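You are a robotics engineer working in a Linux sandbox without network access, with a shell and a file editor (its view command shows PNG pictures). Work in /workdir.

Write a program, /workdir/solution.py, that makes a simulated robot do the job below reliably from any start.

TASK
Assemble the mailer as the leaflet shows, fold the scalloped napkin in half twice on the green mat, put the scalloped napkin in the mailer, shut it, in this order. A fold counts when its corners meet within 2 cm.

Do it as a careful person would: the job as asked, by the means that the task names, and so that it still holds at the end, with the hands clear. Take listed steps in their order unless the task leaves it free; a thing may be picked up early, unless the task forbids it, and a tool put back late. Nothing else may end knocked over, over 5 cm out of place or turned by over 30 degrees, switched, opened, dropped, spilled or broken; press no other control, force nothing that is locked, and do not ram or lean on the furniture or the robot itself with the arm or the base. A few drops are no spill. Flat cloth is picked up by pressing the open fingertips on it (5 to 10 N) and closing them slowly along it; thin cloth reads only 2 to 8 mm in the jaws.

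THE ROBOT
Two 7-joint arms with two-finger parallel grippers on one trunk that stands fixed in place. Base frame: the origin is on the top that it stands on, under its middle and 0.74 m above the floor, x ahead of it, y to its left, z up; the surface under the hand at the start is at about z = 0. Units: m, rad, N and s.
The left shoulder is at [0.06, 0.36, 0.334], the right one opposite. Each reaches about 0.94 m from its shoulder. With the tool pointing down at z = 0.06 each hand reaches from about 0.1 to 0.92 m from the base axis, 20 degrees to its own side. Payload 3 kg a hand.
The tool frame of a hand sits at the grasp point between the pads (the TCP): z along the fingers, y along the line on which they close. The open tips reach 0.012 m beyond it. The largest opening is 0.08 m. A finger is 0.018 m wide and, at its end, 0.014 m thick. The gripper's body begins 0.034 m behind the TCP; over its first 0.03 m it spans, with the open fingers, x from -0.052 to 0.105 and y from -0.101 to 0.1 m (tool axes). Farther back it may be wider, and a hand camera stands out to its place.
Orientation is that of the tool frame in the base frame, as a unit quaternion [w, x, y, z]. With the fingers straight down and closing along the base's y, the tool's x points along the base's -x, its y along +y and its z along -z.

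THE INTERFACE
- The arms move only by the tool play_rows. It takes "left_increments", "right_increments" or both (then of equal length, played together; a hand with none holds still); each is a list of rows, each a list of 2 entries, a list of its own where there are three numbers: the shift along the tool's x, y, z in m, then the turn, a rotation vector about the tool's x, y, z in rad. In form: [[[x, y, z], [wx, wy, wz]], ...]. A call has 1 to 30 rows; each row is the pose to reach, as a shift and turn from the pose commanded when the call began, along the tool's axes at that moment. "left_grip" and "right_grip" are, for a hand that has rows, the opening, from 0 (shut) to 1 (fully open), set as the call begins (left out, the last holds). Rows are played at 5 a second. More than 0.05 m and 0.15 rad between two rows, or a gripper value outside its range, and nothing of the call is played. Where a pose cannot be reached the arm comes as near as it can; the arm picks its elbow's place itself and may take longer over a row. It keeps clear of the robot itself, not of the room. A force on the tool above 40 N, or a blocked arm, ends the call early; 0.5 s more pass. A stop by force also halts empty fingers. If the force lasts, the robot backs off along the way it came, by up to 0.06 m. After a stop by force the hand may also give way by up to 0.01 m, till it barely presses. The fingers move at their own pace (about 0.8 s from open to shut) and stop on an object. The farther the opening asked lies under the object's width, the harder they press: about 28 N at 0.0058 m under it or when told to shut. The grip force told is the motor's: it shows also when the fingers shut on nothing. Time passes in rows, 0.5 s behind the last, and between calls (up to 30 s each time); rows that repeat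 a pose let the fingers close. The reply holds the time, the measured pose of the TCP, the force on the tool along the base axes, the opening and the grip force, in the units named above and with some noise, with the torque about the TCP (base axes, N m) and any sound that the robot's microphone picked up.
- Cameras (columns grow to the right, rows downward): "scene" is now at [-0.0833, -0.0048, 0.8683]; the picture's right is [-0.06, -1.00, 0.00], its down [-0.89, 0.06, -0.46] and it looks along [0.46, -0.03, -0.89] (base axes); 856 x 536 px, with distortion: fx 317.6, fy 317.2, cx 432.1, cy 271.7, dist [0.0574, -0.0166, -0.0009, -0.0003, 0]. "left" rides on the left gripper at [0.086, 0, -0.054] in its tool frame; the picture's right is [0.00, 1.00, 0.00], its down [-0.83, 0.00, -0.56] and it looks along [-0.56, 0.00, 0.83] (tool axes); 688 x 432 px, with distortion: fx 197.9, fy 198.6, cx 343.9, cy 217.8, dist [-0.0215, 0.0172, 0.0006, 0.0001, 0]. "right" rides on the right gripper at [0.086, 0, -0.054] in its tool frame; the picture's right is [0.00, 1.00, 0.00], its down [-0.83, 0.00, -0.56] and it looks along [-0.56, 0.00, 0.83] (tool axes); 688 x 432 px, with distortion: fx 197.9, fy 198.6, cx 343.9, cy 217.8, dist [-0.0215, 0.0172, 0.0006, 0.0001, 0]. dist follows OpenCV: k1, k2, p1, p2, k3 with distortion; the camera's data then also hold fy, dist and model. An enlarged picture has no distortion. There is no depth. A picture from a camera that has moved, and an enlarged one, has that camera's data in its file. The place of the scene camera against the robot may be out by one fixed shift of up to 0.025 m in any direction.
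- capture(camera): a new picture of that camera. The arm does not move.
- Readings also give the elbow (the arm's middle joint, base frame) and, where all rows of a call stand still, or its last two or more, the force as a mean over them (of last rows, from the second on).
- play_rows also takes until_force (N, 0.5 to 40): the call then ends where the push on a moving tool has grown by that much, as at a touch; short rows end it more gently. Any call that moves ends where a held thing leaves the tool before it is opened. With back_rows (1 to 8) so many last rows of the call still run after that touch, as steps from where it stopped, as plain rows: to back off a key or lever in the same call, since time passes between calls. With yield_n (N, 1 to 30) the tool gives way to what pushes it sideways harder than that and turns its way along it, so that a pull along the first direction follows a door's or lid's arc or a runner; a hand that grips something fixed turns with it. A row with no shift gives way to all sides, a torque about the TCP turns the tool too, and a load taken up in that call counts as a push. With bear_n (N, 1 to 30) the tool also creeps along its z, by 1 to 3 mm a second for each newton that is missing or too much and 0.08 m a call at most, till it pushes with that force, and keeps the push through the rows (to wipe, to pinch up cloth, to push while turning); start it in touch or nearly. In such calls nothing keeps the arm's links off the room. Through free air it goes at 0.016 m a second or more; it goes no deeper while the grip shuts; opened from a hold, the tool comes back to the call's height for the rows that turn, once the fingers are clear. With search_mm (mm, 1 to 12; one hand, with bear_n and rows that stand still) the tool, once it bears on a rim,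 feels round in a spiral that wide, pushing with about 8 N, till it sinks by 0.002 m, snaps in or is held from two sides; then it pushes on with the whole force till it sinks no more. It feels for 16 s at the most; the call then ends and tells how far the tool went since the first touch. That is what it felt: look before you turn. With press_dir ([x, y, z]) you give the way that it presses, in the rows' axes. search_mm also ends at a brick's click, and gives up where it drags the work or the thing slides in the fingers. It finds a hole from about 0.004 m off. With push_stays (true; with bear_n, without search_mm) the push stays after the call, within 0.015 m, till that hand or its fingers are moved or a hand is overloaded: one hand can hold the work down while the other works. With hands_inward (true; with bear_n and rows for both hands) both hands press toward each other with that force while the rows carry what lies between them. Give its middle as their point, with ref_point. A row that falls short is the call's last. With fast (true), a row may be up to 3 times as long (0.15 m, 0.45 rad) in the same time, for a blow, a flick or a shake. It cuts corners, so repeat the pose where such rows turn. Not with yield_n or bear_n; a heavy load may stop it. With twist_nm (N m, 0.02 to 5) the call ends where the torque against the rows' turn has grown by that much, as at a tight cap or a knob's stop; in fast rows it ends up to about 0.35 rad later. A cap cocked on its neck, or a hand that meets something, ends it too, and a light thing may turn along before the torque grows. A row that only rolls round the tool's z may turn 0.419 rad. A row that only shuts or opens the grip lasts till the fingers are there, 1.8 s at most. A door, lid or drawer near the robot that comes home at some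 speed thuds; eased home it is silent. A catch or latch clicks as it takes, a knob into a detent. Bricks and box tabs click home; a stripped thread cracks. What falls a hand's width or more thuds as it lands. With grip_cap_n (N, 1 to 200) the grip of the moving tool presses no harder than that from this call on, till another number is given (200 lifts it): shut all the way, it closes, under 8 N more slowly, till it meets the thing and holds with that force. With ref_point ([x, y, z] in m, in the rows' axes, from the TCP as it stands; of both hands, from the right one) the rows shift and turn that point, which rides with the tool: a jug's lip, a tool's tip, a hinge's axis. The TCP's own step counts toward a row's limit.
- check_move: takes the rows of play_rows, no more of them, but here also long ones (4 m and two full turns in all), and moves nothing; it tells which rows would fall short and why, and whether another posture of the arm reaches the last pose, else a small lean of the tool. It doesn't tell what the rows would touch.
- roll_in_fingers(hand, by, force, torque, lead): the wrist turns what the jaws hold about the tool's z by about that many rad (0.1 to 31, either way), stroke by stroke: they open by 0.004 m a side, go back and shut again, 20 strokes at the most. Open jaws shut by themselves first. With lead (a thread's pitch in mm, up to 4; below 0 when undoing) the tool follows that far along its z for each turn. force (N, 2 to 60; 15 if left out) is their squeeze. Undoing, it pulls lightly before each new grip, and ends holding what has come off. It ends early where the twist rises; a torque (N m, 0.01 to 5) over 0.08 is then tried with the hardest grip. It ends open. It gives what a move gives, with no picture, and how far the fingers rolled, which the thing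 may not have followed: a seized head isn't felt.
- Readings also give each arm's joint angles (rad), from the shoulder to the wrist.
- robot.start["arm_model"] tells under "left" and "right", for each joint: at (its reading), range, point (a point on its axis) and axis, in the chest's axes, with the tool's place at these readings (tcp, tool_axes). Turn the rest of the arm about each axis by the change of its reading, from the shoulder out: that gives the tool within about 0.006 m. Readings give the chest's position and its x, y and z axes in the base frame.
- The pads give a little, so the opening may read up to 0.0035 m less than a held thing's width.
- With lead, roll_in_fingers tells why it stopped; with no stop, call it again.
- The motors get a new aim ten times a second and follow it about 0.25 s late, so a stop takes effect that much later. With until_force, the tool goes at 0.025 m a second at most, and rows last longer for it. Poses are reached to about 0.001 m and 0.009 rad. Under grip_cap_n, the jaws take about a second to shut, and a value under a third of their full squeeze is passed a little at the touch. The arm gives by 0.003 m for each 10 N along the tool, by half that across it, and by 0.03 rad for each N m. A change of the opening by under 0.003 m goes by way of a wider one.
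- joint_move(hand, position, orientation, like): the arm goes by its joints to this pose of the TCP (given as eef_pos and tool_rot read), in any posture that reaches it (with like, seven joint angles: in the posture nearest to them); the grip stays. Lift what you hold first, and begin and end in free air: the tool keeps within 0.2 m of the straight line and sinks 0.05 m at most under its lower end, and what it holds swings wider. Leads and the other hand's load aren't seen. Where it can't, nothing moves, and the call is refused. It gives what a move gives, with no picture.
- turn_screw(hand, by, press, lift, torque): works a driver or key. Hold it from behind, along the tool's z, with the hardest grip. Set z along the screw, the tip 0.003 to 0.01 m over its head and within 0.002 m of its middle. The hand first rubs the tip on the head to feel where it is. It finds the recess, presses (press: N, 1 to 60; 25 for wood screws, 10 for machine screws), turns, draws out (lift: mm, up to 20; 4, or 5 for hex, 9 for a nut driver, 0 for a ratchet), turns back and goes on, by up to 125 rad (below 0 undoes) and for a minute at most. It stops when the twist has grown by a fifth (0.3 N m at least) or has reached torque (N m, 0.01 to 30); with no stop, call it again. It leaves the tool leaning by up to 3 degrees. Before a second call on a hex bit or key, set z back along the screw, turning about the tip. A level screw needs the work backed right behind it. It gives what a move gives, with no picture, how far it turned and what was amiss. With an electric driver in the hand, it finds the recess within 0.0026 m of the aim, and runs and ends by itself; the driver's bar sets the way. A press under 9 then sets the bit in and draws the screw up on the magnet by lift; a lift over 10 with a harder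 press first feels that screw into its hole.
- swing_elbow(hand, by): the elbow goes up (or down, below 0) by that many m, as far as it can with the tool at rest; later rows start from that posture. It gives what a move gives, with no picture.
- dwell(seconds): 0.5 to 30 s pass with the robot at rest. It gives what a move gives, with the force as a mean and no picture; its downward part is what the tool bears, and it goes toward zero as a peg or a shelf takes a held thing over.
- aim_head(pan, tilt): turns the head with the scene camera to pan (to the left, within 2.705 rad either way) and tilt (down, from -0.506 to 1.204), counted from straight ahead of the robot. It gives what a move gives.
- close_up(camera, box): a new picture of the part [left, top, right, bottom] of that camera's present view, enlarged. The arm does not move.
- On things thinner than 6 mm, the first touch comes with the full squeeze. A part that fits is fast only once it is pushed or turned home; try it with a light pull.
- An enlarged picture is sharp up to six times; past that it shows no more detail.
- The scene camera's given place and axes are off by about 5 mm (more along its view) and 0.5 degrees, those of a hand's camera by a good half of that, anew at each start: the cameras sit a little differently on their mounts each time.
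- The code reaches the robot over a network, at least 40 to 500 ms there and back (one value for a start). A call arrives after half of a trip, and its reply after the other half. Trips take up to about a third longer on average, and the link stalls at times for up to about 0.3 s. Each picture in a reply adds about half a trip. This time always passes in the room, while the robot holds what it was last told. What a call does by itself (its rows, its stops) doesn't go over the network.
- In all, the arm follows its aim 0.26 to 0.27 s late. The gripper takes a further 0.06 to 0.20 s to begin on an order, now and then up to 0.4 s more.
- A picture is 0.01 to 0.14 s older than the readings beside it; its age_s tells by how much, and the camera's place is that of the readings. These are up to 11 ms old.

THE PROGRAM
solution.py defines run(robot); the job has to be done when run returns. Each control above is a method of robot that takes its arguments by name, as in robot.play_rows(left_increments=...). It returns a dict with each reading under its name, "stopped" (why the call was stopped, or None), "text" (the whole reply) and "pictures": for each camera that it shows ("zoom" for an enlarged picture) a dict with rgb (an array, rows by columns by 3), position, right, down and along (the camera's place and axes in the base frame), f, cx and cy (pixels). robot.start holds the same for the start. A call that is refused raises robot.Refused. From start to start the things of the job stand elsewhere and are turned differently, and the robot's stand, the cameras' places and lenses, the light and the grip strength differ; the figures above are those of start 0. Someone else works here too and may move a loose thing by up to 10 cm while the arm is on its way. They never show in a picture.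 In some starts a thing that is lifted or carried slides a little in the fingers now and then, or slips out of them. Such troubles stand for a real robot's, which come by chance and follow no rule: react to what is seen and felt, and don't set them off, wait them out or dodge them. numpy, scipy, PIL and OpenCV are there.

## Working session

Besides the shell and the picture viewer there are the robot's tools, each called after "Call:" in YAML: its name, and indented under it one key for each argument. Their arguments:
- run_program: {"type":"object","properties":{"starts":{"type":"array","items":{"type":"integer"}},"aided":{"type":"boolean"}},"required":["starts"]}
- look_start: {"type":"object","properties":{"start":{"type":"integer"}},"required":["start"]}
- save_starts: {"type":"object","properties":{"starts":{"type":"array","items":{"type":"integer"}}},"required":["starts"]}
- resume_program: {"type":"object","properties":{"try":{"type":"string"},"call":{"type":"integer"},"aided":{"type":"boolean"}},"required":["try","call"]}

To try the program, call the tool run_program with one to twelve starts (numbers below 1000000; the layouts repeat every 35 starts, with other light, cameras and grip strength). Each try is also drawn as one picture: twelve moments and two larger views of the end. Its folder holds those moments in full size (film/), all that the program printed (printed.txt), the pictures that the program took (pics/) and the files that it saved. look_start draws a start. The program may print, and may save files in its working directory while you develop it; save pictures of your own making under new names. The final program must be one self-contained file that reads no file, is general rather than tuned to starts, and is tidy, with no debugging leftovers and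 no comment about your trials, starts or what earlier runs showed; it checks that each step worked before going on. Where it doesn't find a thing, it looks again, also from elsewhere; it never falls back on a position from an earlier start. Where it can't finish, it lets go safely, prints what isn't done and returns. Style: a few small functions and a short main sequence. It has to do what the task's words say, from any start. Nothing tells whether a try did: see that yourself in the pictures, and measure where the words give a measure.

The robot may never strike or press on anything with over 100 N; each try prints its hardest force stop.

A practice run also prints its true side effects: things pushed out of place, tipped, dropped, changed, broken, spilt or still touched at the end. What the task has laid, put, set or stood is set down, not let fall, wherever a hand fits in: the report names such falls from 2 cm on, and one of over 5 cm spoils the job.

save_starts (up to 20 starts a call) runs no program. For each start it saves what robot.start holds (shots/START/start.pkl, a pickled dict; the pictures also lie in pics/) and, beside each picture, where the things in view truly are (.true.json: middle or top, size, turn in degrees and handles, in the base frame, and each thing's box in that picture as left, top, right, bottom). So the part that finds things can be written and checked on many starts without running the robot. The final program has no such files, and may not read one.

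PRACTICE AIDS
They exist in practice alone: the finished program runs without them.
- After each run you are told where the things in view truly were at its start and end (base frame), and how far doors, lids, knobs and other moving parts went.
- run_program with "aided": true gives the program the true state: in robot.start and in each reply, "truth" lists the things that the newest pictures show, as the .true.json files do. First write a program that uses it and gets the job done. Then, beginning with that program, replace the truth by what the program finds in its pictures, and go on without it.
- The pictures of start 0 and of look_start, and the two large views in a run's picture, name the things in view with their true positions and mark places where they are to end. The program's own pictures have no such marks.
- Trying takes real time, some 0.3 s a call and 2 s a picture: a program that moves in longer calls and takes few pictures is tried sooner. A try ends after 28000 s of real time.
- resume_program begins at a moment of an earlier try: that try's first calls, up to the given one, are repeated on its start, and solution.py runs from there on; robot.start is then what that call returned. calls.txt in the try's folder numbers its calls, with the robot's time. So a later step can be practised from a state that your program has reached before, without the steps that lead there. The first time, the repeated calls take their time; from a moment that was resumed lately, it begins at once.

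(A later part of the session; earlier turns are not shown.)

```bash
cd /workdir; cat src/plan.py
```

```text
# ---------------------------------------------------------------- reach and clearance

BACK_WALL, SIDE_WALL = 0.38, 0.83     # from the middle of the mat
MAT = 0.158                           # half its size
CLEAR, AMPLE = 0.03, 0.04             # room to spare that will do, and past which more is no better
GRIPS = [('left', -1), ('right', 1), ('left', 1), ('right', -1)]     # hand and end of the front wall
STRETCHED = 0.467                     # elbow angle of an arm at its full length


class Arm:
    """Kinematics of one arm, for many postures at once."""

    def __init__(self, start, hand):
        model, chest = start['arm_model'][hand], vec(*start['chest position'])
        self.side = 1 if hand == 'left' else -1
        self.zero = vec(*model['at'])
        self.low, self.high = np.transpose(model['range'])
        self.points = model['point'] + chest
        self.axes = model['axis'] / np.linalg.norm(model['axis'], axis=1, keepdims=True)
        self.tool = shift(*(model['tcp'] + chest))
        self.tool[:3, :3] = Rotation.from_matrix(np.transpose(model['tool_axes'])).as_matrix()
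        self.inward = -self.side * np.sign(self.forward(np.array([[0, 0, 0, 1.5, 0, 1.5, 0]]))[2][5, 0, 1])

    def forward(self, q):
        """Tool poses, and a point and the direction of every joint axis."""
        pose, points, axes = np.tile(np.eye(4), (len(q), 1, 1)), [], []
        for point, axis, angle in zip(self.points, self.axes, (q - self.zero).T):
            points.append(pose[:, :3] @ np.r_[point, 1])
            axes.append(pose[:, :3, :3] @ axis)
            joint = np.tile(np.eye(4), (len(q), 1, 1))
            joint[:, :3, :3] = Rotation.from_rotvec(np.outer(angle, axis)).as_matrix()
            joint[:, :3, 3] = point - joint[:, :3, :3] @ point
            pose = pose @ joint
        return pose @ self.tool, np.array(points), np.array(axes)

    def solve(self, q, goals, rounds=4, upright=False):
        """Postures near `q` that reach the goals, and by how much they miss them.

        `upright` asks for an elbow in the upright plane through shoulder and wrist.
        """
        low, high = self.low + 0.02, self.high - 0.02
        for left in range(rounds, -1, -1):
            pose, points, axes = self.forward(q)
            turn = Rotation.from_matrix(goals[:, :3, :3] @ pose[:, :3, :3].transpose(0, 2, 1)).as_rotvec()
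            error = np.c_[goals[:, :3, 3] - pose[:, :3, 3], 0.3 * turn]
            if not left:
                return q, np.linalg.norm(error, axis=1)
            slope = np.concatenate([np.cross(axes, pose[:, :3, 3] - points), 0.3 * axes], 2).transpose(1, 2, 0)
            eased = (slope * np.clip(np.minimum(q - low, high - q) / 0.3, 0.02, 1)[:, None]).transpose(0, 2, 1)
            inverse = eased @ np.linalg.inv(slope @ eased + 1e-4 * np.eye(6))
            drift = 0.3 * (np.maximum(0, 0.5 - q + low) - np.maximum(0, 0.5 - high + q))
            if upright:
                out = np.cross(UP, points[5] - points[0]) * self.side
                out /= np.linalg.norm(out, axis=1, keepdims=True)
                lever = (np.cross(axes[:3], points[3] - points[:3]) * out).sum(2).T
                drift[:, :3] -= 10 * lever * ((points[3] - points[0]) * out).sum(1)[:, None]
            step = (inverse @ error[..., None] + (left > 2) * (np.eye(7) - inverse @ slope) @ drift[..., None])[..., 0]
            q = np.clip(q + step / np.maximum(1, abs(step).max(1, keepdims=True) / 0.3), low, high)

    def reach(self, goals):
        """Elbow-up postures for the goals, found afresh."""
        wrist = goals[:, :3, 3] - 0.2 * goals[:, :3, 2] - self.points[0]
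        q = np.tile([0, 0.3, 0, 2.2, 0, 0.64, 0], (len(goals), 1))
        q[:, 0] = np.arctan2(wrist[:, 1], wrist[:, 0]) * np.sign(self.axes[0, 2])
        pose, _, axes = self.forward(q)
        roll = np.radians(facing_of(goals) - facing_of(pose)) * np.sign(axes[6, :, 2])
        middle = (self.low[6] + self.high[6]) / 2
        q[:, 6] = (roll - middle + np.pi) % (2 * np.pi) - np.pi + middle
        return self.solve(np.clip(q, self.low + 0.05, self.high - 0.05), goals, 14, True)[0]

    def balls(self, q):
        """The arm as balls (x, y, z, radius): 4 column, 4 upper arm, 13 forearm, 15 hand, 2 fingers."""
        pose, p, a = self.forward(q)
        bulge = p[5] + 0.075 * self.inward * a[5]

        def hand(x, y, z):
            return pose[:, :3] @ (x, y, z, 1)
        links = [(p[0] - 0.22 * UP, p[0], .085, 4), (p[1], p[2], .075, 4),
                 (p[3] - .055 * a[3], p[3] + .055 * a[3], .065, 2), (bulge + .4 * (p[3] - p[5]), bulge, .05, 3),
                 (p[3], p[4], .065, 6), (p[5] - .03 * a[5], p[5] + .03 * a[5], .06, 2),
                 (hand(0, 0, -.25), hand(0, 0, -.12), .052, 4), (hand(.085, 0, -.068),) * 2 + (.022, 1),
                 (hand(-.02, -.075, -.061), hand(-.02, .075, -.061), .027, 5),
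                 (hand(.01, -.075, -.061), hand(.01, .075, -.061), .027, 5),
                 (hand(0, -.04, 0), hand(0, .04, 0), .012, 2)]
        return np.stack([np.c_[start + t * (end - start), np.full(len(q), radius)]
                         for start, end, radius, count in links for t in np.linspace(0, 1, count)], 1)


def facing_of(poses):
    """Direction of the camera side of hands, as it would be if they stood upright."""
    x, z = poses[..., :3, 0], poses[..., :3, 2]
    x = x - x[..., 2:] * (z - UP) / (z[..., 2:] - 1)
    return np.degrees(np.arctan2(x[..., 1], x[..., 0]))


def as_balls(points):
    return np.concatenate([points, np.zeros(points.shape[:-1] + (1,))], -1)


def seen_from(places, balls):
    return np.concatenate([(balls[..., :3] - places[:, None, :3, 3]) @ places[:, :3, :3], balls[..., 3:]], -1)


def apart(a, b):
    """Least gap between two sets of balls, for each of many cases."""
    centres = a[..., :, None, :3].astype('f4') - b[..., None, :, :3].astype('f4')
    gaps = np.sqrt(np.einsum('...i,...i', centres, centres)) - a[..., :, None, 3] - b[..., None, :, 3]
    return gaps.min((-1, -2), initial=1.)


def room_gap(rig, balls):
    x, y, z, radius = np.moveaxis(balls, -1, 0)
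    front, end = rig.leaflet
    leaflet = np.linalg.norm(np.maximum(0, [0.93 * (front + 0.4 * z - x), end - y, z - 0.265]), axis=0) + 0.01
    return (np.min([rig.mat[0] + BACK_WALL - x, y - rig.mat[1] + SIDE_WALL - 0.015, leaflet], 0) - radius).min(-1)


def arm_gap(rig, hand, q):
    """How much an arm in the postures `q` has to spare, and its balls."""
    arm = rig.arms[hand]
    balls = arm.balls(q)
    pole = np.hypot(balls[:, 8:, 0] + 0.05, balls[:, 8:, 1]) - balls[:, 8:, 3] - 0.02
    bend = q[:, 3] - STRETCHED
    return np.min([0.4 * np.minimum(q - arm.low, arm.high - q).min(1) - 0.01, 0.09 * bend * abs(bend) + 0.014,
                   apart(balls[:, 19:], balls[:, :5]), room_gap(rig, balls[:, 8:]), pole.min(1)], 0), balls


def posture(rig, hand):
    return np.array([rig.now[hand + '_joint angles']])


def other(hand):
    return HANDS[hand == 'left']


def raised(arm, q, pose, heights=(0.07, 0.12, 0.18, 0.25, 0.32)):
    """Postures with the hand lifted from `pose` to each of the heights."""
    found = []
    for height in heights:
        q = arm.solve(q, (shift(z=max(0., height - pose[2, 3])) @ pose)[None], 6)[0]
        found.append(q[0])
    return found


def best_route(rig, hand, goal):
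    """Postures on the way up, across and down to `goal` that keep clear of things."""
    arm, start = rig.arms[hand], posture(rig, hand)
    end = arm.reach(goal[None])
    ups, downs = raised(arm, start, rig.aim[hand]), raised(arm, end, goal)
    middles = np.array([(up + down) / 2 for up in ups for down in downs])
    poses = arm.forward(middles)[0]
    detours = [arm.solve(middles, shift(*by) @ poses, 6, upright=True)[0]
               for by in ((0, 0, .1), (.12, 0, 0), (-.12, 0, 0), (0, .12, 0), (0, -.12, 0))]
    ends = [(a, b) for a in arm.forward(np.array(ups))[0] for b in arm.forward(np.array(downs))[0]]
    detours += [arm.solve(middles, np.array([between(*pair, t) for pair in ends]), 14, upright=True)[0]
                for t in (0.3, 0.5, 0.7)]
    routes = np.array([(start[0], ups[i // len(downs)], middle, downs[i % len(downs)], end[0])
                       for some in [middles] + detours for i, middle in enumerate(some)])
    card = as_balls(card_points(rig.box, rig.folds, 0.02))
    neighbour = rig.arms[other(hand)].balls(posture(rig, other(hand)))[0]
    spare, walls, tips = np.ones(len(routes)), np.ones(len(routes)), []
    for leg, count in enumerate((2, 8, 8, 3)):
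        for t in np.linspace(0, 1, count + 1)[:-1] + 0.5 / count:
            room, balls = arm_gap(rig, hand, (1 - t) * routes[:, leg] + t * routes[:, leg + 1])
            near = apart(balls[:, 8:] if leg in (1, 2) else balls[:, 8:-12], card) + 0.01
            low = balls[:, -12:, 2].min(1) - 0.02 if leg in (1, 2) else room
            spare = np.min([spare, room, near, low, apart(balls[:, 8:], neighbour) + 0.01], 0)
            walls = np.minimum(walls, room_gap(rig, balls[:, 8:]) + 0.01 * (leg == 0))
            tips.append(balls[:, -1, :3])
    effort = np.linalg.norm(np.diff(tips, axis=0), axis=2).sum(0) + 0.2 * (np.arange(len(routes)) >= len(middles))
    best = np.argmin(effort + 30 * np.maximum(0, CLEAR - spare) + 100 * np.maximum(0, 0.01 - walls))
    if walls[best] < 0 or spare[best] < -0.04:
        raise Failed('the %s hand has no clear way' % hand)
    rig.spare = spare[best]  # dev
    return routes[best, [1, 3] if best < len(middles) else [1, 2, 3]]


def travel(rig, hand, goal, grip=None):
    if isinstance(rig, Rehearsal):
        return rig.jump(hand, goal)
    far, turn = gap(shift(z=goal[2, 3] - rig.aim[hand][2, 3]) @ rig.aim[hand], goal)
    if far < 0.03 and turn < 0.2:
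        return rig.go(hand, shift(z=max(0., rig.aim[hand][2, 3] - goal[2, 3])) @ goal, goal, grip=grip, speed=0.12)
    postures = best_route(rig, hand, goal)
    rise = max(0., rig.arms[hand].forward(postures)[0][0, 2, 3] - rig.aim[hand][2, 3])
    if rise > 0.01 or grip is not None and abs(grip - rig.width(hand)) > 0.005:
        rig.go(hand, shift(z=rise) @ rig.aim[hand], grip=grip)
    for q in postures[1:]:
        rig.swing_to(hand, q)
    rig.go(hand, goal, grip=grip)


class Rehearsal(Rig):
    """Stands in for the robot and notes the poses that a step asks for, in the mailer's frame."""

    def __init__(self, rig):
        self.box, self.folds, self.packed = np.eye(4), dict(rig.folds), rig.packed
        self.aim, self.moments, self.holder, self.clicked = {}, [], None, set()
        self.margin = 0.

    def call(self, control, **arguments):
        pass

    def settle(self, hand):
        pass

    def width(self, hand):
        return CARD

    def force(self, hand):
        return np.zeros(3)

    def heard(self, sound):
        return True

    def jump(self, hand, goal):
        self.aim[hand] = goal
        self.moments.append((hand, goal, True, dict(self.folds)))

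    def move(self, paths, folding=(), **options):
        before = dict(self.folds)
        if 'bear_n' in options:     # the robot does not steer its elbows in such calls
            self.margin = 0.008
        for hand, path in paths.items():
            for part, pose in enumerate(path, 1):
                for name in folding:
                    self.folds[name] = np.interp(part, (0, len(path)), (before.get(name, 0), folding[name]))
                far, turn = gap(pose, [moment[1] for moment in self.moments if moment[0] == hand][-1])
                if far > 0.04 or turn > 0.3:
                    self.moments.append((hand, pose, False, dict(self.folds)))
            self.aim[hand] = path[-1]


def card_gap(rig, places, folds):
    """How far the card stays from the mat, the room and the right arm's foot, at each of `places`."""
    points = as_balls(card_points(np.eye(4), folds) @ places[:, :3, :3].transpose(0, 2, 1) + places[:, None, :3, 3])
    x, y, z = points[..., 0], points[..., 1], points[..., 2]
    mat = np.maximum(np.maximum(abs(x - rig.mat[0]), abs(y - rig.mat[1])) - MAT - rig.keep_off, z - 0.01)
    mat = np.minimum(mat + CLEAR, 4 * mat + 0.014)
    foot = np.where(z > 0.01, np.maximum(x - 0.15, abs(y + 0.36) - 0.09) + 0.015, x + 0.1)
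    return np.minimum(np.minimum(mat, foot).min(1), room_gap(rig, points) + 0.01)


def arms_gap(left, right):
    """How much there is to spare between the arms; their forearms do not go quite where they are expected."""
    return np.min([apart(left[:, 8:], right[:, :19]) - 0.005, apart(left[:, 8:19], right[:, 19:]),
                   apart(left[:, 19:], right[:, 19:]) + 0.025], 0)


def step_gap(rig, step, places):
    """How much there is to spare when `step` is done with the mailer at each of `places`."""
    trial = Rehearsal(rig)
    step(trial)
    spare, q, balls = {'card': card_gap(rig, places, rig.folds)}, {}, {}

    def note(kind, room):
        spare[kind] = np.minimum(spare.get(kind, 1), room)
    for hand, pose, afresh, folds in trial.moments:
        arm, goals = rig.arms[hand], places @ pose
        q[hand], miss = arm.solve(arm.reach(goals) if afresh else q[hand], goals, 5)
        room, balls[hand] = arm_gap(rig, hand, q[hand])
        note(hand, np.where(miss > 0.004, -miss, room))
        links = np.concatenate([some[:, 8:21] for some in balls.values()], 1)
        note('lid', apart(seen_from(places, links), as_balls(card_points(np.eye(4), folds, 0.1))) + 0.01)
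        if len(balls) == 2:
            note('arms', arms_gap(balls['left'], balls['right']) - trial.margin)
    return AMPLE - np.linalg.norm(np.maximum(0, AMPLE - np.array(list(spare.values()))), axis=0)


def card_clearance(rig, paths, folds):
    """`card_gap` along paths that all begin where the mailer is; what is tight there already does not count."""
    room = np.array([card_gap(rig, path, folds) for path in paths])
    return np.maximum(room, room - min(room[0, 0] - 0.025, 0)) + 0.005


def slide_gap(rig, grip, paths):
    """How much an arm has to spare while it takes the mailer by `grip` along each of the `paths`."""
    trial = Rehearsal(rig)
    take_front_wall(trial, *grip)
    hand, arm, lid = grip[0], rig.arms[grip[0]], as_balls(card_points(np.eye(4), trial.folds, 0.1))
    q = posture(rig, hand) if grip == rig.holder else arm.reach((rig.box @ trial.held)[None])
    q, spare = np.tile(q, (len(paths), 1)), 1
    for places in paths.swapaxes(0, 1):
        q, miss = arm.solve(q, places @ trial.held, 5)
        room, balls = arm_gap(rig, hand, q)
        spare = np.minimum(spare, np.minimum(np.where(miss > 0.004, -miss, room + 0.01),
                                             apart(seen_from(places, balls[:, 8:21]), lid) + 0.025))
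    return spare


def bowed_path(start, end, bow):
    return [shift(*4 * t * (1 - t) * vec(*bow)) @ between(start, end, t) for t in np.linspace(0, 1, 13)]


def best_place(rig, ways, yaws):
    """Which of the `ways` of doing a step has most room, and where the mailer should stand for it.

    Returns the way, the grip on the front wall that takes the mailer there (None if it may stay) and its path.
    """
    here = [step_gap(rig, way, rig.box[None])[0] for way in ways]
    rig.spare = max(here),  # dev
    if max(here) < CLEAR:
        places = np.array([flat(x, rig.mat[1] - y, yaw) for x in np.arange(0.28, 0.56, 0.03)
                           for y in np.arange(0.29, 0.58, 0.03) for yaw in yaws])
        places = places[card_gap(rig, places, rig.folds) > 0.015]
        spare = np.array([step_gap(rig, way, places) for way in ways])
        worth = spare.max(0) - [np.dot(gap(rig.box, place), (0.02, 0.004)) for place in places]
        options = [(i, share, bow) for i in np.argsort(-worth)[:20] if spare[:, i].max() > max(here) + 0.006
                   for share in (1, 0.6, 0.3)[:1 if max(here) > 0 else 3]
                   for bow in ((0, 0), (0, -.05), (.06, -.06), (-.06, -.06), (0, -.12))]
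        if options:
            paths = np.array([bowed_path(rig.box, between(rig.box, places[i], share), bow)
                              for i, share, bow in options])
            card = card_clearance(rig, paths, {**rig.folds, 'front': 85}).min(1)
            room = np.minimum([slide_gap(rig, grip, paths) for grip in GRIPS], card)
            score = np.minimum(0.3 * np.minimum(room, AMPLE), 3 * room - 0.054)
            score += [[0.002 * (grip == rig.holder)] for grip in GRIPS]
            score += [worth[i] - 0.008 * (share < 1) - 0.02 * (1 - share) - 0.02 * np.linalg.norm(bow)
                      for i, share, bow in options]
            grip, option = np.unravel_index(np.argmax(score), score.shape)
            if room[grip, option] > min(max(here), 0.02):
                rig.spare += spare[:, options[option][0]].max(), room[grip, option]  # dev
                return ways[spare[:, options[option][0]].argmax()], GRIPS[grip], list(paths[option, 1:])
    if max(here) < -0.02:
        raise Failed('there is no room for the hands')
    return ways[np.argmax(here)], None, []


def best_carry(rig, goals):
    """The grip on the flat blank, and its path, that get nearest to one of the places `goals`."""
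    paths = np.array([bowed_path(rig.box, goal, bow)
                      for goal in goals for bow in ((0, 0), (0, -.05), (.05, -.03), (.1, -.03))])
    grips = edge_grips()
    room = np.tile(card_clearance(rig, paths, rig.folds), (len(grips), 1))
    q, balls = {}, {}
    for i in range(paths.shape[1]):
        for hand, arm in rig.arms.items():
            poses = np.concatenate([paths[:, i] @ grip[hand] for grip in grips])
            q[hand], miss = arm.solve(q[hand] if i else arm.reach(poses), poses, 5)
            spare, balls[hand] = arm_gap(rig, hand, q[hand])
            off_mat = abs(poses[:, :2, 3] - rig.mat).max(1) - MAT - 0.005
            room[:, i] = np.min([room[:, i], np.where(miss > 0.004, -miss, spare), off_mat], 0)
        room[:, i] = np.minimum(room[:, i], arms_gap(balls['left'], balls['right']))
    room = np.minimum.accumulate(np.minimum(room, AMPLE), 1).reshape(len(grips), len(paths), -1)
    to_go = np.array([[min(np.dot(gap(place, goal), (1, 0.2)) for goal in goals) for place in path] for path in paths])
    worth = np.minimum(room, 10 * room - 0.22) - 0.5 * (to_go + 0.03 * (to_go > 0.001))
    grip, path, end = np.unravel_index(np.argmax(worth[..., 2:]), worth[..., 2:].shape)
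    rig.spare = room[grip, path, end + 2]  # dev
    return grips[grip], list(paths[path, 1:end + 3])


def swept(rig, step):
    """The hand that begins `step`, and the room that it and the card take up till the other hand joins in."""
    trial = Rehearsal(rig)
    step(trial)
    first, balls = trial.moments[0][0], []
    arm = rig.arms[first]
    for hand, pose, afresh, folds in trial.moments:
        if hand != first:
            break
        goal = (rig.box @ pose)[None]
        q = arm.solve(arm.reach(goal) if afresh else q, goal, 5)[0]
        balls += [arm.balls(q)[0, 8:], as_balls(card_points(rig.box, folds, 0.06))]
        if afresh or pose is trial.moments[-1][1]:
            balls.append(arm.balls(arm.solve(q, shift(z=0.1) @ goal, 5)[0])[0, 8:])
    return first, np.concatenate(balls)


def stand_clear(rig, hand, balls):
    """Take a hand to a resting place, unless it is well away from `balls` already."""
    arm, y = rig.arms[hand], rig.mat[1]
    if apart(arm.balls(posture(rig, hand))[0, 8:], balls) > 0.05:
        return
    if hand == 'left':
        rests = [tool((x, y + by, z), 150) for x, by, z in ((.33, -.03, .2), (.33, .1, .2), (.38, .28, .3))]
    else:
        rests = [tool((x, max(y - by, -0.62), z), 190)
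                 for z in (.3, .42, .54) for by in (.55, .66) for x in (.42, .52, .33)]
    room, arms = arm_gap(rig, hand, arm.reach(np.array(rests)))
    travel(rig, hand, rests[np.argmax(np.min([room + 0.025, apart(arms[:, 8:], balls), 0.065 + 0 * room], 0))])


def go_to_view(rig, hand, target, facings):
    """Take a hand to where its camera has a good view of `target`."""
    arm, neighbour = rig.arms[hand], rig.arms[other(hand)].balls(posture(rig, other(hand)))[0]
    offsets = np.array([(x, y, z) for x in (0, .07, .14, -.07) for y in (0, .1, -.1) for z in (.22, .3, .38)])
    poses = np.array([tool(vec(*target[:2], 0) + offset, facing) for facing in facings for offset in offsets])
    q, miss = arm.solve(arm.reach(poses), poses)
    room, balls = arm_gap(rig, hand, q)
    card = as_balls(card_points(rig.box, rig.folds, 0.02))
    room = np.min([room, apart(balls[:, 8:], card), apart(balls[:, 8:], neighbour), 0.04 - 20 * miss], 0)
    travel(rig, hand, poses[np.argmax(20 * room - np.tile(np.linalg.norm(offsets, axis=1), len(facings)))])
```

```bash
cd /workdir; cat src/see.py; cat dev/aid.py dev/c2.py dev/mk.sh dev/f.sh
```

```text
# ---------------------------------------------------------------- pictures

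CAMERAS = ('scene',) + HANDS


def camera_doubt():
    """How sure each camera's given shift and turn are, as an information matrix."""
    return np.diag(np.repeat([0.015, 0.009, 0.003, 0.005, 0.003, 0.005], 3) ** -2.)


def nudge(twist):
    pose = shift(*twist[:3])
    pose[:3, :3] = Rotation.from_rotvec(twist[3:]).as_matrix()
    return pose


class View:
    """A picture without distortion, and what it tells of card (1), no card (-1) or an arm in the way (0)."""

    def __init__(self, rig, camera, picture):
        self.rig, self.index = rig, CAMERAS.index(camera)
        self.f, self.middle = picture['f'], vec(picture['cx'], picture['cy'])
        self.mount = shift(*picture['position'])
        self.mount[:3, :3] = Rotation.from_matrix(np.c_[picture['right'], picture['down'], picture['along']]).as_matrix()
        rgb = np.float32(picture['rgb'])
        if 'dist' in picture:
            lens = [np.array([[self.f, 0, picture['cx']], [0, fy, picture['cy']], [0, 0, 1]])
                    for fy in (picture['fy'], self.f)]
            rgb = cv2.undistort(rgb, lens[0], vec(*picture['dist']), None, lens[1])
        self.rgb, self.size = cv2.GaussianBlur(rgb, (0, 0), 0.7), vec(*rgb.shape[1::-1])
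        red, green, blue = np.moveaxis(np.log(self.rgb + 4), 2, 0)
        self.pink, self.light = red - 1.8 * green + 0.8 * blue, green
        self.free = self.clear_of_arms() & (rgb.sum(2) > 0)
        self.wood = (red - blue > 0.32) & (self.pink < 0.15)
        card = np.clip((self.pink - 0.2) / 0.1, -1, 1)
        self.card = np.where(self.free | self.wood, card, np.maximum(card, 0))

    @property
    def pose(self):
        return self.mount @ nudge(self.rig.skew[self.index])

    def project(self, points):
        """Pixels and depths of points."""
        pose = self.pose
        local = (points - pose[:3, 3]) @ pose[:3, :3]
        return self.middle + self.f * local[..., :2] / np.maximum(local[..., 2:], 1e-3), local[..., 2]

    def rays(self, pixels):
        return np.c_[(pixels - self.middle) / self.f, np.ones(len(pixels))] @ self.pose[:3, :3].T

    def grid(self, step):
        return np.mgrid[step / 2:self.size[1]:step, step / 2:self.size[0]:step][::-1].transpose(1, 2, 0)

    def sample(self, image, pixels):
        return cv2.remap(np.float32(image), np.float32(pixels), None, cv2.INTER_LINEAR)

    def clear_of_arms(self):
        grid = self.grid(8)
        rays = self.rays(grid.reshape(-1, 2))
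        balls = np.concatenate([self.rig.arms[hand].balls(posture(self.rig, hand))[0, :8 if i == self.index else None]
                                for i, hand in enumerate(HANDS, 1)])
        to_balls = balls[:, :3] - self.pose[:3, 3]
        along = np.maximum(0, rays @ to_balls.T) / np.linalg.norm(rays, axis=1, keepdims=True)
        free = ((to_balls ** 2).sum(1) - along ** 2 > (balls[:, 3] + 0.03) ** 2).all(1).reshape(grid.shape[:2])
        if self.index:
            free &= grid[..., 1] < 0.58 * self.size[1]
        return cv2.resize(np.uint8(free), np.int32(self.size), interpolation=cv2.INTER_NEAREST) > 0


def take_view(rig, camera, points=None):
    """A new picture; that of the scene camera is enlarged round `points`, if they are given."""
    if points is None:
        picture = rig.call('capture', camera=camera)['pictures'][camera]
    else:
        wide = rig.overview
        local = (points - wide['position']) @ np.c_[wide['right'], wide['down'], wide['along']]
        lens = np.array([[wide['f'], 0, wide['cx']], [0, wide['fy'], wide['cy']], [0, 0, 1]])
        pixels = cv2.projectPoints(local, np.zeros(3), np.zeros(3), lens, vec(*wide['dist']))[0][:, 0]
        box = np.clip(np.r_[pixels.min(0) - 22, pixels.max(0) + 22], 0, 2 * wide['rgb'].shape[1::-1])
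        picture = rig.call('close_up', camera=camera, box=np.int32(box).tolist())['pictures']['zoom']
    return View(rig, camera, picture)


# ---------------------------------------------------------------- seeing the mailer

NAMES = list(PANELS)
BEND = 0.0012         # radius of a crease
BLOOM = 0.6           # pixels by which the card's colour spreads in a picture


def panel_map():
    """Which panel lies at each millimetre of the flat blank; -1 where there is no card."""
    found = np.full((500, 420), -1, np.int32)
    for index, (*_, outline) in enumerate(PANELS.values()):
        cv2.fillPoly(found, [np.int32(16 * (1000 * np.array(outline) + (210, 145)))], index, shift=4)
    return found


def rim_points():
    """Points along the rims of all panels, the way out of the card at each, and its panel."""
    rows = []
    for index, (*_, outline) in enumerate(PANELS.values()):
        outline = np.array(outline)
        for a, b in zip(outline, np.roll(outline, -1, 0)):
            count = int(np.linalg.norm(b - a) / 0.009)
            out = (b - a)[::-1] * (1, -1) / np.linalg.norm(b - a)
            out *= np.sign(out @ (a - outline.mean(0)))
            rows += [(*a + (b - a) * (k + 0.5) / count, *out, index) for k in range(count)]
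    rows = np.array(rows)
    return rows[:, :2], rows[:, 2:4], rows[:, 4].astype(int)


def carried_by(crease):
    """The panels that turn with a crease."""
    return [crease] + [name for child in NAMES if PANELS[child][0] == crease for name in carried_by(child)]


PANEL_MAP = panel_map()
RIM, RIM_OUT, RIM_PANEL = rim_points()
RIM_CREASE = PANEL_MAP[tuple(np.int32(1000 * RIM + 1.3 * RIM_OUT + (210.5, 145.5)).T[::-1])] >= 0
TURNS_WITH = np.array([[name in carried_by(crease) for crease in NAMES[1:]] for name in NAMES])


def cast(eye, rays, poses, names=NAMES):
    """How far along each ray the first of the panels `names` lies."""
    depth = np.full(len(rays), np.inf)
    for name in names:
        start, way = (eye - poses[name][:3, 3]) @ poses[name][:3, :3], rays @ poses[name][:3, :3]
        far = (np.clip(start[2], 0, CARD) - start[2]) / (way[:, 2] + 1e-9)
        u, v = (np.clip(1000 * (start[i] + far * way[:, i]) + at, 0, end).astype(int)
                for i, at, end in ((0, 210.5, 419), (1, 145.5, 499)))
        met = (PANEL_MAP[v, u] == NAMES.index(name)) & (far > 0) & (far < depth)
        depth[met] = far[met]
    return depth


def visible_rim(view, poses, names):
    """Rim points of the panels `names` that stand out in a view.

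    Returns their places, panels, pixels, outward normals in the picture, the size of a pixel there,
    and whether they stand against other card.
    """
    chosen = np.isin(RIM_PANEL, [NAMES.index(name) for name in names])
    panel, eye = RIM_PANEL[chosen], view.pose[:3, 3]
    frames = np.array([poses[name] for name in NAMES])[panel, :3]
    face = CARD * np.where(RIM_CREASE[chosen], 0.5, ((eye - frames[..., 3]) * frames[..., 2]).sum(1) > 0)
    points = np.einsum('nij,nj->ni', frames, np.c_[RIM[chosen], face, np.ones(len(face))])
    pixels, depth = view.project(points)
    outward, onward = (view.project(points + 1e-4 * np.einsum('nij,nj->ni', frames[..., :2], way))[0] - pixels
                       for way in (RIM_OUT[chosen], RIM_OUT[chosen, ::-1] * (1, -1)))
    normal = onward[:, ::-1] * (1, -1) / (np.linalg.norm(onward, axis=1, keepdims=True) + 1e-12)
    normal *= np.sign((normal * outward).sum(1))[:, None]
    pixel = np.maximum(depth, 0.01) / view.f
    pixels += (RIM_CREASE[chosen] * BEND / pixel)[:, None] * normal
    probe = np.maximum(3, 0.003 / pixel)[:, None] * normal
    probes = np.concatenate([pixels + times * probe for times in (-1, 0, 1, 2)])
    inner, rim, near, far = cast(eye, view.rays(probes), poses).reshape(4, -1)
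    good = ((depth > 0.03) & (rim > depth - 0.004) & (inner < 9) & (np.minimum(near, far) > depth + 0.012)
            & ((near < 9) == (far < 9)) & (abs(pixels - view.size / 2) < view.size / 2 - 12).all(1))
    return [some[good] for some in (points, panel, pixels, normal, pixel, near < 9)]


def edge_offsets(view, pixels, normal, step, against):
    """Pixels by which the edges lie beyond where they are expected: nan where none shows, inf where one may be hidden."""
    across = pixels[:, None] + (step[:, None] * np.arange(-9, 10))[..., None] * normal[:, None]
    card, pink, light, free = (view.sample(image, across) for image in (view.card, view.pink, view.light, view.free))
    inside, beyond = np.minimum(card[:, :-6], card[:, 1:-5]), np.maximum(card[:, 5:-1], card[:, 6:])
    linear = pink * np.exp(light)
    fading = (linear[:, 2:-4] - linear[:, 4:-2]) / (linear[:, 1:-5].clip(1) + 1)
    contrast = (3 * abs(light[:, 2:-4] - light[:, 4:-2]) + 1.5 * abs(fading)).clip(0, 1.5)
    strength = np.where(against[:, None], (inside > 0) * (free[:, 6:] + card[:, 6:] > 0.9) * (contrast + 0.15),
                        np.minimum(inside, -beyond).clip(0, 0.6) + 0.5 * fading.clip(0, 1))
    best = np.argmax(strength - 0.02 * abs(np.arange(-6, 7)), 1)[:, None]
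    window = np.take_along_axis(linear, best + np.arange(7), 1)
    share = (window[:, 1:6] - window[:, 6:]) / (window[:, :1] - window[:, 6:]).clip(1)
    offset = step * (best[:, 0] - 6 + ~against * (share.clip(-0.1, 1.1).sum(1) - 2.5)) - BLOOM * ~against
    hidden = (card[:, 6:13] == 0).any(1) | ((free[:, 6:13] < 1) & (card[:, 6:13] > -0.5) & (card[:, 6:13] < 0.5)).any(1)
    return np.where(np.take_along_axis(strength, best, 1)[:, 0] > 0.6, offset, np.where(hidden, np.inf, np.nan))


def find_edges(view, poses, reach, names=NAMES):
    """Look across the rims of the card, up to `reach` either way, for their edges in a view.

    Returns the rim points, their panels, the direction in which each was sought, how far off it was found
    (nan if not at all), how exact that is, and whether it stands against other card.
    """
    points, panel, pixels, normal, pixel, against = visible_rim(view, poses, names)
    offset = edge_offsets(view, pixels, normal, np.maximum(1, reach / 6 / pixel), against) if len(pixel) else pixel
    way = np.c_[normal, -(normal * (pixels - view.middle)).sum(1) / view.f] @ view.pose[:3, :3].T
    noise = np.hypot(0.5 * pixel, np.where(against, 0.0018, 0.0006))
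    return [some[~np.isinf(offset)] for some in (points, panel, way, offset * pixel, noise, against)]


def locked(rig, crease):
    """Whether side walls that have clicked home hold this crease."""
    if crease in ('front', 'back'):
        return len(rig.clicked) == 2
    return crease[1] in rig.clicked and crease[0] != 'wing'


class Sighting:
    """The mailer's pose and creases, and the cameras' errors, brought to agree with the edges in some views."""

    def __init__(self, rig, views, box, folds, reaches=(0.008, 0.005, 0.003)):
        skew, angles = rig.skew, vec(*[folds[name] for name in NAMES[1:]])
        stiff = (abs(angles) < 4) | [locked(rig, name) for name in NAMES[1:]]
        loose = np.r_[.02, .02, .0004, .004, .004, .1, np.where(stiff, 0.012, 0.08)]
        prior, state = block_diag(np.diag(loose ** -2), rig.sure), np.zeros(len(loose) + 18)
        self.box, self.folds = box, folds
        for reach in reaches:
            poses = panel_poses(self.box, self.folds)
            slopes, offset, noise, weight, panel, against = map(np.concatenate, zip(*[
                self.measure(view, poses, reach) for view in views]))
            change = np.zeros(len(state))
            for scale in np.linspace(reach / 0.001, 1.5, 4):
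                misfit = (offset - slopes @ change) / noise
                trust = weight / noise ** 2 / (1 + (misfit / scale) ** 2) ** 2
                sure = prior + (slopes.T * trust) @ slopes
                change = np.linalg.solve(sure, slopes.T @ (trust * offset) - prior @ state)
            state += change
            self.box, self.folds = box @ nudge(state[:6]), dict(zip(NAMES[1:], angles + np.degrees(state[6:-18])))
            self.skew = rig.skew = skew + state[-18:].reshape(3, 6)
        rig.skew, self.box = skew, flat(*self.box[:2, 3], heading(self.box[:, 0]))
        doubt, found = np.linalg.inv(sure), (weight > 0) & (abs(misfit) < 3)
        self.sure, spread = np.linalg.inv(doubt[-18:, -18:]), np.sqrt(np.diag(doubt))
        self.doubt = np.linalg.norm(spread[[0, 1, 5]] * (1, 1, 0.15))
        self.share = found[~against].sum() / ((~against).sum() + 3)
        self.found, self.missed = (dict(zip(NAMES[1:], TURNS_WITH[panel[some]].sum(0))) for some in (found, ~found))
        self.score = 2 * found.sum() - len(found)

    def measure(self, view, poses, reach):
        points, panel, way, offset, noise, against = find_edges(view, poses, reach)
        pivots = np.array([apply(poses[name], (*PANELS[name][1], CARD / 2)) for name in NAMES[1:]])
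        axes = np.array([poses[name][:3, :2] @ (PANELS[name][2][1], -PANELS[name][2][0]) for name in NAMES[1:]])

        def rigid(pose):
            return np.c_[way @ pose[:3, :3], np.cross(points - pose[:3, 3], way) @ pose[:3, :3]]
        turning = np.einsum('nki,ni->nk', np.cross(axes, points[:, None] - pivots), way) * TURNS_WITH[panel]
        slopes = np.c_[rigid(self.box), turning, -np.kron(np.eye(3)[view.index], rigid(view.pose))]
        found = np.isfinite(offset)
        return slopes, np.nan_to_num(offset), noise, found / (2 + found.sum() / 40), panel, against


def search_place(views, box, folds, far, turn):
    """The place within `far` and `turn` of `box` at which the card covers most pink."""
    points, random = card_points(np.eye(4), folds), np.random.default_rng(0)
    points = points[::2]
    best, size = vec(*box[:2, 3], heading(box[:, 0])), vec(far, far, turn)
    count = int(np.clip(far ** 2 * turn * 1500, 300, 12000))
    while size[0] > 0.003:
        x, y, yaw = (best + size * np.r_[np.zeros((1, 3)), random.uniform(-1, 1, (count, 3))]).T[..., None]
        placed = np.stack(np.broadcast_arrays(x + cos(yaw) * points[:, 0] - sin(yaw) * points[:, 1],
                                              y + sin(yaw) * points[:, 0] + cos(yaw) * points[:, 1], points[:, 2]), -1)
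        cover = sum(view.sample(view.card, view.project(placed)[0].clip(-9, 9999)).sum(1) for view in views)
        best = np.c_[x, y, yaw][np.argmax(cover)]
        size, count = np.minimum(size / 2, (0.04, 0.04, 12)), 300
    return flat(*best)


def search_crease(views, box, folds, crease):
    """The angle of one crease that accounts best for the pink areas and the edges in the views."""
    moving = carried_by(crease)
    angles = np.r_[folds[crease], np.arange(0, 112, 3)]
    options = [panel_poses(box, {**folds, crease: angle}) for angle in angles]
    score = -0.01 * abs(angles - folds[crease])
    for view in views:
        eye, pixels = view.pose[:3, 3], view.grid(6)
        card, rays = view.sample(view.card, pixels).ravel(), view.rays(pixels.reshape(-1, 2))
        open_ = (card != 0) & np.isinf(cast(eye, rays, options[0], [name for name in NAMES if name not in moving]))
        for i, poses in enumerate(options):
            depth = cast(eye, rays[open_], poses, moving)
            score[i] += 1e4 * (card[open_] * (6 * np.nan_to_num(depth, posinf=0) / view.f) ** 2).sum()
< truncated lines 275-357 >
...ls)[0].clip(-9, 9999)
    return [cells[..., :2]] + [view.sample(image, pixels) for image in images]


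def densest(view, image, side):
    """The middle of the square on the table that holds most of `image`, and how full it is."""
    cells, shown = from_above(view, [image], (0.4, 0), 0.7, CARD, 0.002)
    cover = cv2.blur(shown, (round(side / 0.002),) * 2, borderType=cv2.BORDER_CONSTANT)
    return cells.reshape(-1, 2)[cover.argmax()], cover.max()


def see_table(rig, view):
    """Find the mat, and the right end of the leaflet that stands behind it; tells whether the mat showed."""
    rig.mat, cover = densest(view, view.pink < -0.2, 2 * MAT)
    line = vec(*rig.mat, 0) + [(MAT + 0.032, -by, 0.005) for by in np.arange(0.1, 0.32, 0.002)]
    bare = np.convolve(view.sample(view.wood, view.project(line[None])[0])[0], np.ones(15), 'valid') > 14
    rig.leaflet = rig.mat[0] + MAT + 0.005, line[np.argmax(np.r_[bare[:-1], True]), 1]
    return cover > 0.25


def align_scene(rig, scene, close):
    """Take the scene camera's shift from where it and a hand's camera see the blank."""
    rig.box = sight(rig, [close], []).box
    offset = (rig.box - search_place([scene], rig.box, rig.folds, 0.05, 4))[:3, 3]
    rig.skew[0, :3] += offset @ scene.mount[:3, :3]


def patch(mask, worth, mend=1):
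    """The connected part of `mask` with most `worth`, with gaps up to `mend` cells closed and thin lines left out."""
    for kind, size in ((cv2.MORPH_CLOSE, mend), (cv2.MORPH_OPEN, 5)):
        mask = cv2.morphologyEx(np.uint8(mask), kind, np.ones((size, size)))
    parts = cv2.connectedComponents(mask)[1]
    return (parts == np.argmax(np.bincount(parts.ravel(), (worth * mask).ravel()))) & (mask > 0)


class Napkin:
    """The napkin as it lies near `middle`; its frame is at its far right corner, with y along its far edge."""

    def __init__(self, view, middle):
        cells, pink, wood, free = from_above(view, (view.pink, view.wood, view.free), middle, 0.26, CLOTH, 0.001)
        on_mat = abs(cells - middle).max(2) < MAT - 0.006
        white = (abs(pink) < 0.2) & (wood < 0.5) & (free > 0.5) & (cells[..., 0] < middle[0] + MAT)
        hem = (pink > 0.2) & (on_mat | (cv2.dilate(pink, np.ones((5, 5))) > 0.65))
        cloth = cv2.erode(np.uint8(patch(white | hem, on_mat, 5)), np.ones((GLOW, GLOW))) > 0
        self.whole = cloth.sum() > 5000 and free[cv2.dilate(np.uint8(cloth), np.ones((13, 13))) > 0].min() > 0.5
        if not self.whole:
            return
        points, face = cells[cloth], cells[patch(white & cloth, on_mat)]
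        yaw = (cv2.minAreaRect(np.float32(1000 * points))[2] + 45) % 90 - 45
        diagonals = np.array([(cos(yaw + by), sin(yaw + by)) for by in (-45, 45)]).T
        corners, top = points[np.argmax(points @ diagonals, 0)], face[np.argmax(face @ diagonals, 0)]
        self.frame = flat(*corners[0], heading(corners[1] - corners[0]) - 90)
        self.points = (points - corners[0]) @ self.frame[:2, :2]
        self.size, self.spread = np.ptp(self.points, axis=0), np.linalg.norm(corners - top, axis=1) - HEM
        x, y = (self.points - self.points.mean(0))[abs(self.points[:, 0] / self.size[0] + 0.5) < 0.4].T
        self.middle = flat(*points.mean(0), heading(self.frame[:, 0]) + np.degrees(np.polyfit(x, y, 1)[0]) / 2)

    def edge(self, side, inset):
        """A frame on its left (`side` 1) or right edge, `inset` from the far one."""
        across = side * self.points[abs(self.points[:, 0] + inset) < 0.01, 1]
        return self.frame @ shift(-inset, side * across.max())


def look_at_napkin(rig, hand):
    """Hold a hand's camera over the mat and find the napkin; from farther up if it is not all in view."""
    for x, y, height in ((0, 0, 0.2), (0.02, 0, 0.28), (-0.04, -0.06, 0.3)):
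        travel(rig, hand, tool((*rig.mat + (x, y), height), 180))
        napkin = Napkin(take_view(rig, hand), rig.mat)
        if napkin.whole:
            return napkin
    raise Failed('the napkin is not to be seen')


# ---------------------------------------------------------------- dev aids
import pickle,sys,time
np.set_printoptions(precision=3,suppress=True,linewidth=200)
MOCK=None
NAME={'front':'front wall','back':'back wall','lid':'lid','tuck':'tuck flap'}
for _s,_n in((1,'right'),(-1,'left')):
    for _k,_v in(('front ear','front ear'),('back ear','back ear'),('outer','outer wall'),('top','wall top'),('inner','inner wall'),('wing','lid wing')): NAME[_k,_s]=_n+' '+_v
def short(k): return k[0].upper() if isinstance(k,str) else 'rl'[k[1]<0]+k[0][0]
def log(*a): print(*a) if MOCK else open('log.txt','a').write(' '.join(map(str,a))+'\n')
def caller():
    f=sys._getframe(2)
    while f.f_code.co_name in('play','move','go','set_grip','press','call','grasp','swing_to','travel','jog','_c'): f=f.f_back
    return '%s:%d'%(f.f_code.co_name,f.f_lineno-f.f_code.co_firstlineno)
class Dev(Rig):
    spare=None; errs=False
    def __init__(s,robot):
        s.T={}; s.n=0; s.looks=0; s.shown={}; s.stops=[]; s.note(robot.start); Rig.__init__(s,robot); s.cams=dict(robot.start.get('pictures') or {})
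        s.shots=[]
    def note(s,r):
        for t in r.get('truth') or []: s.T[t['name']]=dict(t,n=s.n)
    def call(s,name,**k):
        s.n+=1; r=Rig.call(s,name,**k); s.note(r); s.cams.update(r.get('pictures') or {})
        if MOCK: return r
        extra=[l for l in r.get('text','').split('\n') if l and not l.startswith(('clock','left_','right_','chest','head','stops so far','picture','left joints','right joints'))]
        if r.get('stopped'): s.stops.append('#%d %s'%(s.n,caller()))
        if name not in('capture','close_up'):
            b=[s.arms[h].balls(posture(s,h)) for h in HANDS]; g=apart(b[0][:,8:],b[1][:,:19])[0]; g=min(g,apart(b[0][:,8:19],b[1][:,19:])[0])
            if g<.025: extra.insert(0,'gap%.0f'%(1000*g))
            if s.errs:
              for h in HANDS:
                rows=k.get(h+'_increments'); want=apply(s.aim[h],rows[-1][0]) if rows else vec(*k['position']) if k.get('hand')==h else None
                if want is not None: extra.insert(0,'e'+h[0]+str(np.round(1000*(s.pose(h)[:3,3]-want),1).tolist()).replace(' ',''))
            log('#%d %.0fs'%(s.n,s.now['clock']),caller(),s.changes(),*['%s%s w%.1f'%(h[0].upper(),str(np.round(s.force(h)).astype(int).tolist()).replace(' ',''),1000*s.width(h)) for h in HANDS if np.linalg.norm(s.force(h))>1.5 or h+'_grip' in k],' | '.join(extra)[:150])
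        return r
    def changes(s):
        m=s.T.get('mailer'); out=''
        if m:
            cur={'M':(*np.round(np.array(m['centre'])*1000).astype(int).tolist(),int(m['yaw'])%360,m.get('tilt'))}
            cur.update({short(k):int(round(s.T['mailer '+v]['now'])) for k,v in NAME.items() if 'mailer '+v in s.T})
            for k,v in cur.items():
                if (s.shown.get(k)!=v if k=='M' else abs(s.shown.get(k,0)-v)>1): out+=' %s=%s'%(k,str(v).replace(' ','')); s.shown[k]=v
        return out
    def snap(s,c='scene'): return s.call('capture',camera=c)['pictures'][c]
    def zoom(s,points,c='scene'):
        cam=s.cams.get(c) or s.snap(c)
        P=np.array(points)-cam['position']; z=P@cam['along']; x,y=P@cam['right']/z,P@cam['down']/z; g=1+.05*(x*x+y*y); u=np.c_[cam['cx']+cam['f']*x*g,cam['cy']+cam['f']*y*g]
        H,W=cam['rgb'].shape[:2]
        return s.call('close_up',camera=c,box=[int(x) for x in np.clip(np.r_[u.min(0)-22,u.max(0)+22],0,(W,H,W,H))])['pictures']['zoom']
    def true_state(s,since=-1):
        folds={k:s.T['mailer '+v]['now'] for k,v in NAME.items() if s.T.get('mailer '+v,{'n':-2})['n']>=since}
        m=s.T['mailer']; box=flat(*m['centre'][:2],m['yaw']); P=panel_poses(np.eye(4),{**s.folds,**folds}); A=[(0,0)]; B=[m['centre'][:2]]
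        for k in folds:
            t=s.T['mailer '+NAME[k]]; par,cr,way,_=PANELS[k]
            if t['n']>=m['n'] and (par=='base' or k in(('top',1),('top',-1),('inner',1),('inner',-1),'lid','tuck') and abs(t['pivot'][2]-.002)<.0011): A.append(cr); B.append(t['pivot'][:2])
        A,B=np.array(A,float),np.array(B); a,b=A-A.mean(0),B-B.mean(0)
        if len(A)>2:
            yaw=m['yaw']+np.clip(wrap(np.degrees(np.arctan2((a[:,0]*b[:,1]-a[:,1]*b[:,0]).sum(),(a*b).sum()))-m['yaw']),-.5,.5); box=flat(*m['centre'][:2],yaw)
        return box,folds
    def setup(s):
        if 'green mat' not in s.T or 'mailer leaflet' not in s.T or 'mailer' not in s.T: s.snap()
        s.mat=vec(*s.T['green mat']['top'][:2]); l=s.T.get('mailer leaflet',{'centre':[s.mat[0]+.265,s.mat[1]-.02]})['centre']; s.leaflet=(l[0]-.097,l[1]-.215)
        s.box,f=s.true_state(); s.folds.update(f)
        if MOCK:
            def extra(m,w,h,b):
                P=as_balls(card_points(s.box,s.folds,.06))
                if len(P) and not w.startswith(('slide_box','crease_back','raise_back')): m.log(w,h[0]+' card',apart(b[:13],P)+.01)
            MOCK.extra=extra
RESCUE=True
_take_view=take_view
def take_view(rig,camera,points=None):
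    v=_take_view(rig,camera,points); p=dict(rig.cams['zoom' if points is not None else camera]); p['rgb']=cv2.imencode('.jpg',p['rgb'],[1,96])[1]
    rig.shots.append((camera,p,{k:x for k,x in rig.now.items() if k not in('pictures','truth')})); return v
_sight=sight
def sight(rig,views,creases):
    rig.last=s=_sight(rig,views,creases); return s
_look=look
def look(rig,creases=(),elsewhere=True):
    if isinstance(rig,Rehearsal): return
    if MOCK: MOCK.t+=1.8; return
    n=rig.n+1; rig.shots=[]; rig.looks+=1; t=time.process_time()
    before=dict(guess=(rig.box,dict(rig.folds)),seen=dict(rig.seen),skew=rig.skew.copy(),sure=rig.sure,clicked=set(rig.clicked),holder=rig.holder,mat=rig.mat,step=rig.step,where=sys._getframe(1).f_code.co_name,n=n,arm={k:rig.robot.start[k] for k in START0})
    try: _look(rig,creases,elsewhere); err=None
    except Failed as e: err=e
    box,folds=rig.true_state(n); pickle.dump(dict(before,shots=rig.shots,truth=(box,folds),T=rig.T),open('look%03d.pkl'%rig.looks,'wb'))
    e=np.linalg.inv(box)@rig.box; s=rig.last; far=np.hypot(*e[:2,3])
    bad={short(k):(round(v),round(rig.folds[k])) for k,v in folds.items() if abs(rig.folds[k]-v)>(9 if k[0] not in('top','inner') else 30)}
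    log('   look %d pics %d err %.1f,%.1f,%.1f share %.2f doubt %.1f moved %.0f cpu %.1f'%(rig.looks,len(rig.shots),*1000*e[:2,3],heading(e[:,0]),s.share,1000*s.doubt,1000*gap(before['guess'][0],box)[0],time.process_time()-t),str(bad or '').replace(' ','').replace("'",''),err or '',rig.changes())
    if RESCUE and rig.looks>4 and (err or far>.008 or any(abs(a-b)>20 for a,b in bad.values())):
        print('RESCUE%d'%rig.looks,end=' '); rig.box=box; rig.folds.update(folds); rig.seen=dict(rig.folds)
    elif err: raise err
def corners(rig,tag):
    if MOCK: return
    if rig.T['scalloped napkin']['n']<rig.n-1: rig.snap()
    C=np.array(rig.T['scalloped napkin']['own_corners'])
    print('#%d'%rig.n,tag,str(np.round((C-[*rig.mat,0])*1000).astype(int).tolist()).replace(' ',''),'span %.0f'%(1000*np.linalg.norm(C[:,None]-C,axis=2).max()))
    return C
_look_at_napkin=look_at_napkin
def look_at_napkin(rig,hand):
    if MOCK:
        travel(rig,hand,tool((*rig.mat,.2),180)); rig.nl=k=getattr(rig,'nl',-1)+1; n=Napkin.__new__(Napkin); n.size=vec(*[(.245,.245),(.122,.245),(.125,.13)][min(k,2)]); n.spread=np.zeros(2)
        n.frame=flat(*rig.mat+((.118,-.123),(.098,-.12),(.1,-.135))[min(k,2)],0); n.middle=flat(*rig.mat,0); n.points=np.array([(-x,y) for x in np.arange(0,n.size[0],.005) for y in(0,n.size[1])]); return n
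    rig.shots=[]
    try: n=_look_at_napkin(rig,hand)
    finally: pickle.dump(dict(shots=rig.shots,T=rig.T,skew=rig.skew,mat=rig.mat,middle=rig.mat,arm={k:rig.robot.start[k] for k in START0}),open('nap%03d.pkl'%rig.n,'wb'))
    C=np.array(rig.T['scalloped napkin']['own_corners'])[:,:2]; L=1000*(C-n.frame[:2,3])@n.frame[:2,:2]; f=lambda v:str(np.round(v).astype(int).tolist()).replace(' ','')
    print('\n#%d size%s spread%s yaw%.0f true%s span%.0f'%(rig.n,f(1000*n.size),f(1000*n.spread),heading(n.frame[:,0]),f(L),np.linalg.norm(L[:,None]-L,axis=2).max()),end=' '); return n
_gather=gather
def gather(rig,hand,*a):
    k=len(rig.stops); w=_gather(rig,hand,*a)
    if MOCK: rig.now[hand+'_gripper_width']=MOCK.w[hand]=.003; return .003
    print('%s%sw%.1f'%(hand[0],'!'*(len(rig.stops)-k),1000*w),end=' '); return w
_survey=survey
def survey(rig):
    if MOCK:
        rig.setup(); rig.go('left',shift(-.04,0,.05)@rig.aim['left']); t=apply(rig.box,(0,.03,0))
        for hand,sides in(('right',((260,240,280),(110,130,90))),('left',((200,180,220),(50,70,30)))):
            stand_clear(rig,other(hand),np.array([(*t[:2],z,.2) for z in(.1,.3,.5)]))
            for facings in sides: go_to_view(rig,hand,t,facings)
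        return
    _survey(rig); m=rig.T['green mat']['top']; l=rig.T['mailer leaflet']['centre']
    print('mat err',1000*(rig.mat-m[:2]),'leaflet',1000*(vec(*rig.leaflet)-(l[0]-.097,l[1]-.215)),'skew',1000*rig.skew[0,:3],'%.0fs'%rig.now['clock'])
_travel=travel
def travel(rig,hand,goal,grip=None):
    rig.spare=1; _travel(rig,hand,goal,grip)
    if not isinstance(rig,Rehearsal) and rig.spare<0.012: (print if MOCK else log)('     route spare %s %.3f'%(hand,rig.spare),sys._getframe(1).f_code.co_name,goal[:3,3])
_best_place=best_place
def best_place(rig,ways,yaws):
    way,grip,path=_best_place(rig,ways,yaws); (print if MOCK else log)('==',rig.step,way.__defaults__[0],np.array(rig.spare),grip,[(*np.round(t[:2,3]-[0,rig.mat[1]],2).tolist(),round(heading(t[:,0])%360)) for t in path[-1:]]); return way,grip,path
_achieve=achieve
def achieve(rig,what,done,step,yaws,*variants):
    rig.step=step.__name__; tries=[]
    def counted(r,*a):
        if not isinstance(r,Rehearsal): tries.append(r.n); log('-- %s%s at call %d'%(rig.step,a,r.n))
        return step(r,*a)
    try: _achieve(rig,what,done,counted,yaws,*variants)
    finally:
        if not MOCK: print(rig.step[:12]+str(tries).replace(' ',''),end=' ')
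    rig.step='pack'
def guarded(f):
    def g(robot):
        r=Dev(robot); r.step=''
        try: f(r)
        except Failed as e: print('\nFAILED',e)
        print('stops',*r.stops)
    return g
START0=('arm_model','chest position')
@guarded
def run(r):
    survey(r); assemble(r); print(); r.step='clear'; clear_mat(r); fold_napkin(r); pack(r); corners(r,'packed'); shut(r)
    if not MOCK: look(r); print(r.changes(),'%.0fs'%r.now['clock'])
#!/bin/bash
# usage: mk.sh file...  -> solution.py = sources + aid + files
cd /workdir; cat src/core.py src/card.py src/plan.py src/box.py src/napkin.py $(ls src/see.py 2>/dev/null) src/main.py dev/aid.py "$@" > solution.py
#!/bin/bash
# f.sh run_start from to [width]
awk -v a=$2 -v b=$3 '/^#/{n=substr($1,2)+0} n>=a&&n<=b' /workdir/runs/${1%_*}_start${1#*_}/log.txt | sed 's/stopped\( in row \)\?\([0-9]*\) (\([a-z]*\) hand): the force on the tool passed its limit at \([0-9]*\) N.*/STOP r\2 \3 \4N/; s/close_side/cs/; s/; the commanded.*//; s/ cpu [0-9.]*//' | awk 'NF>3' | cut -c1-${4:-135}
```

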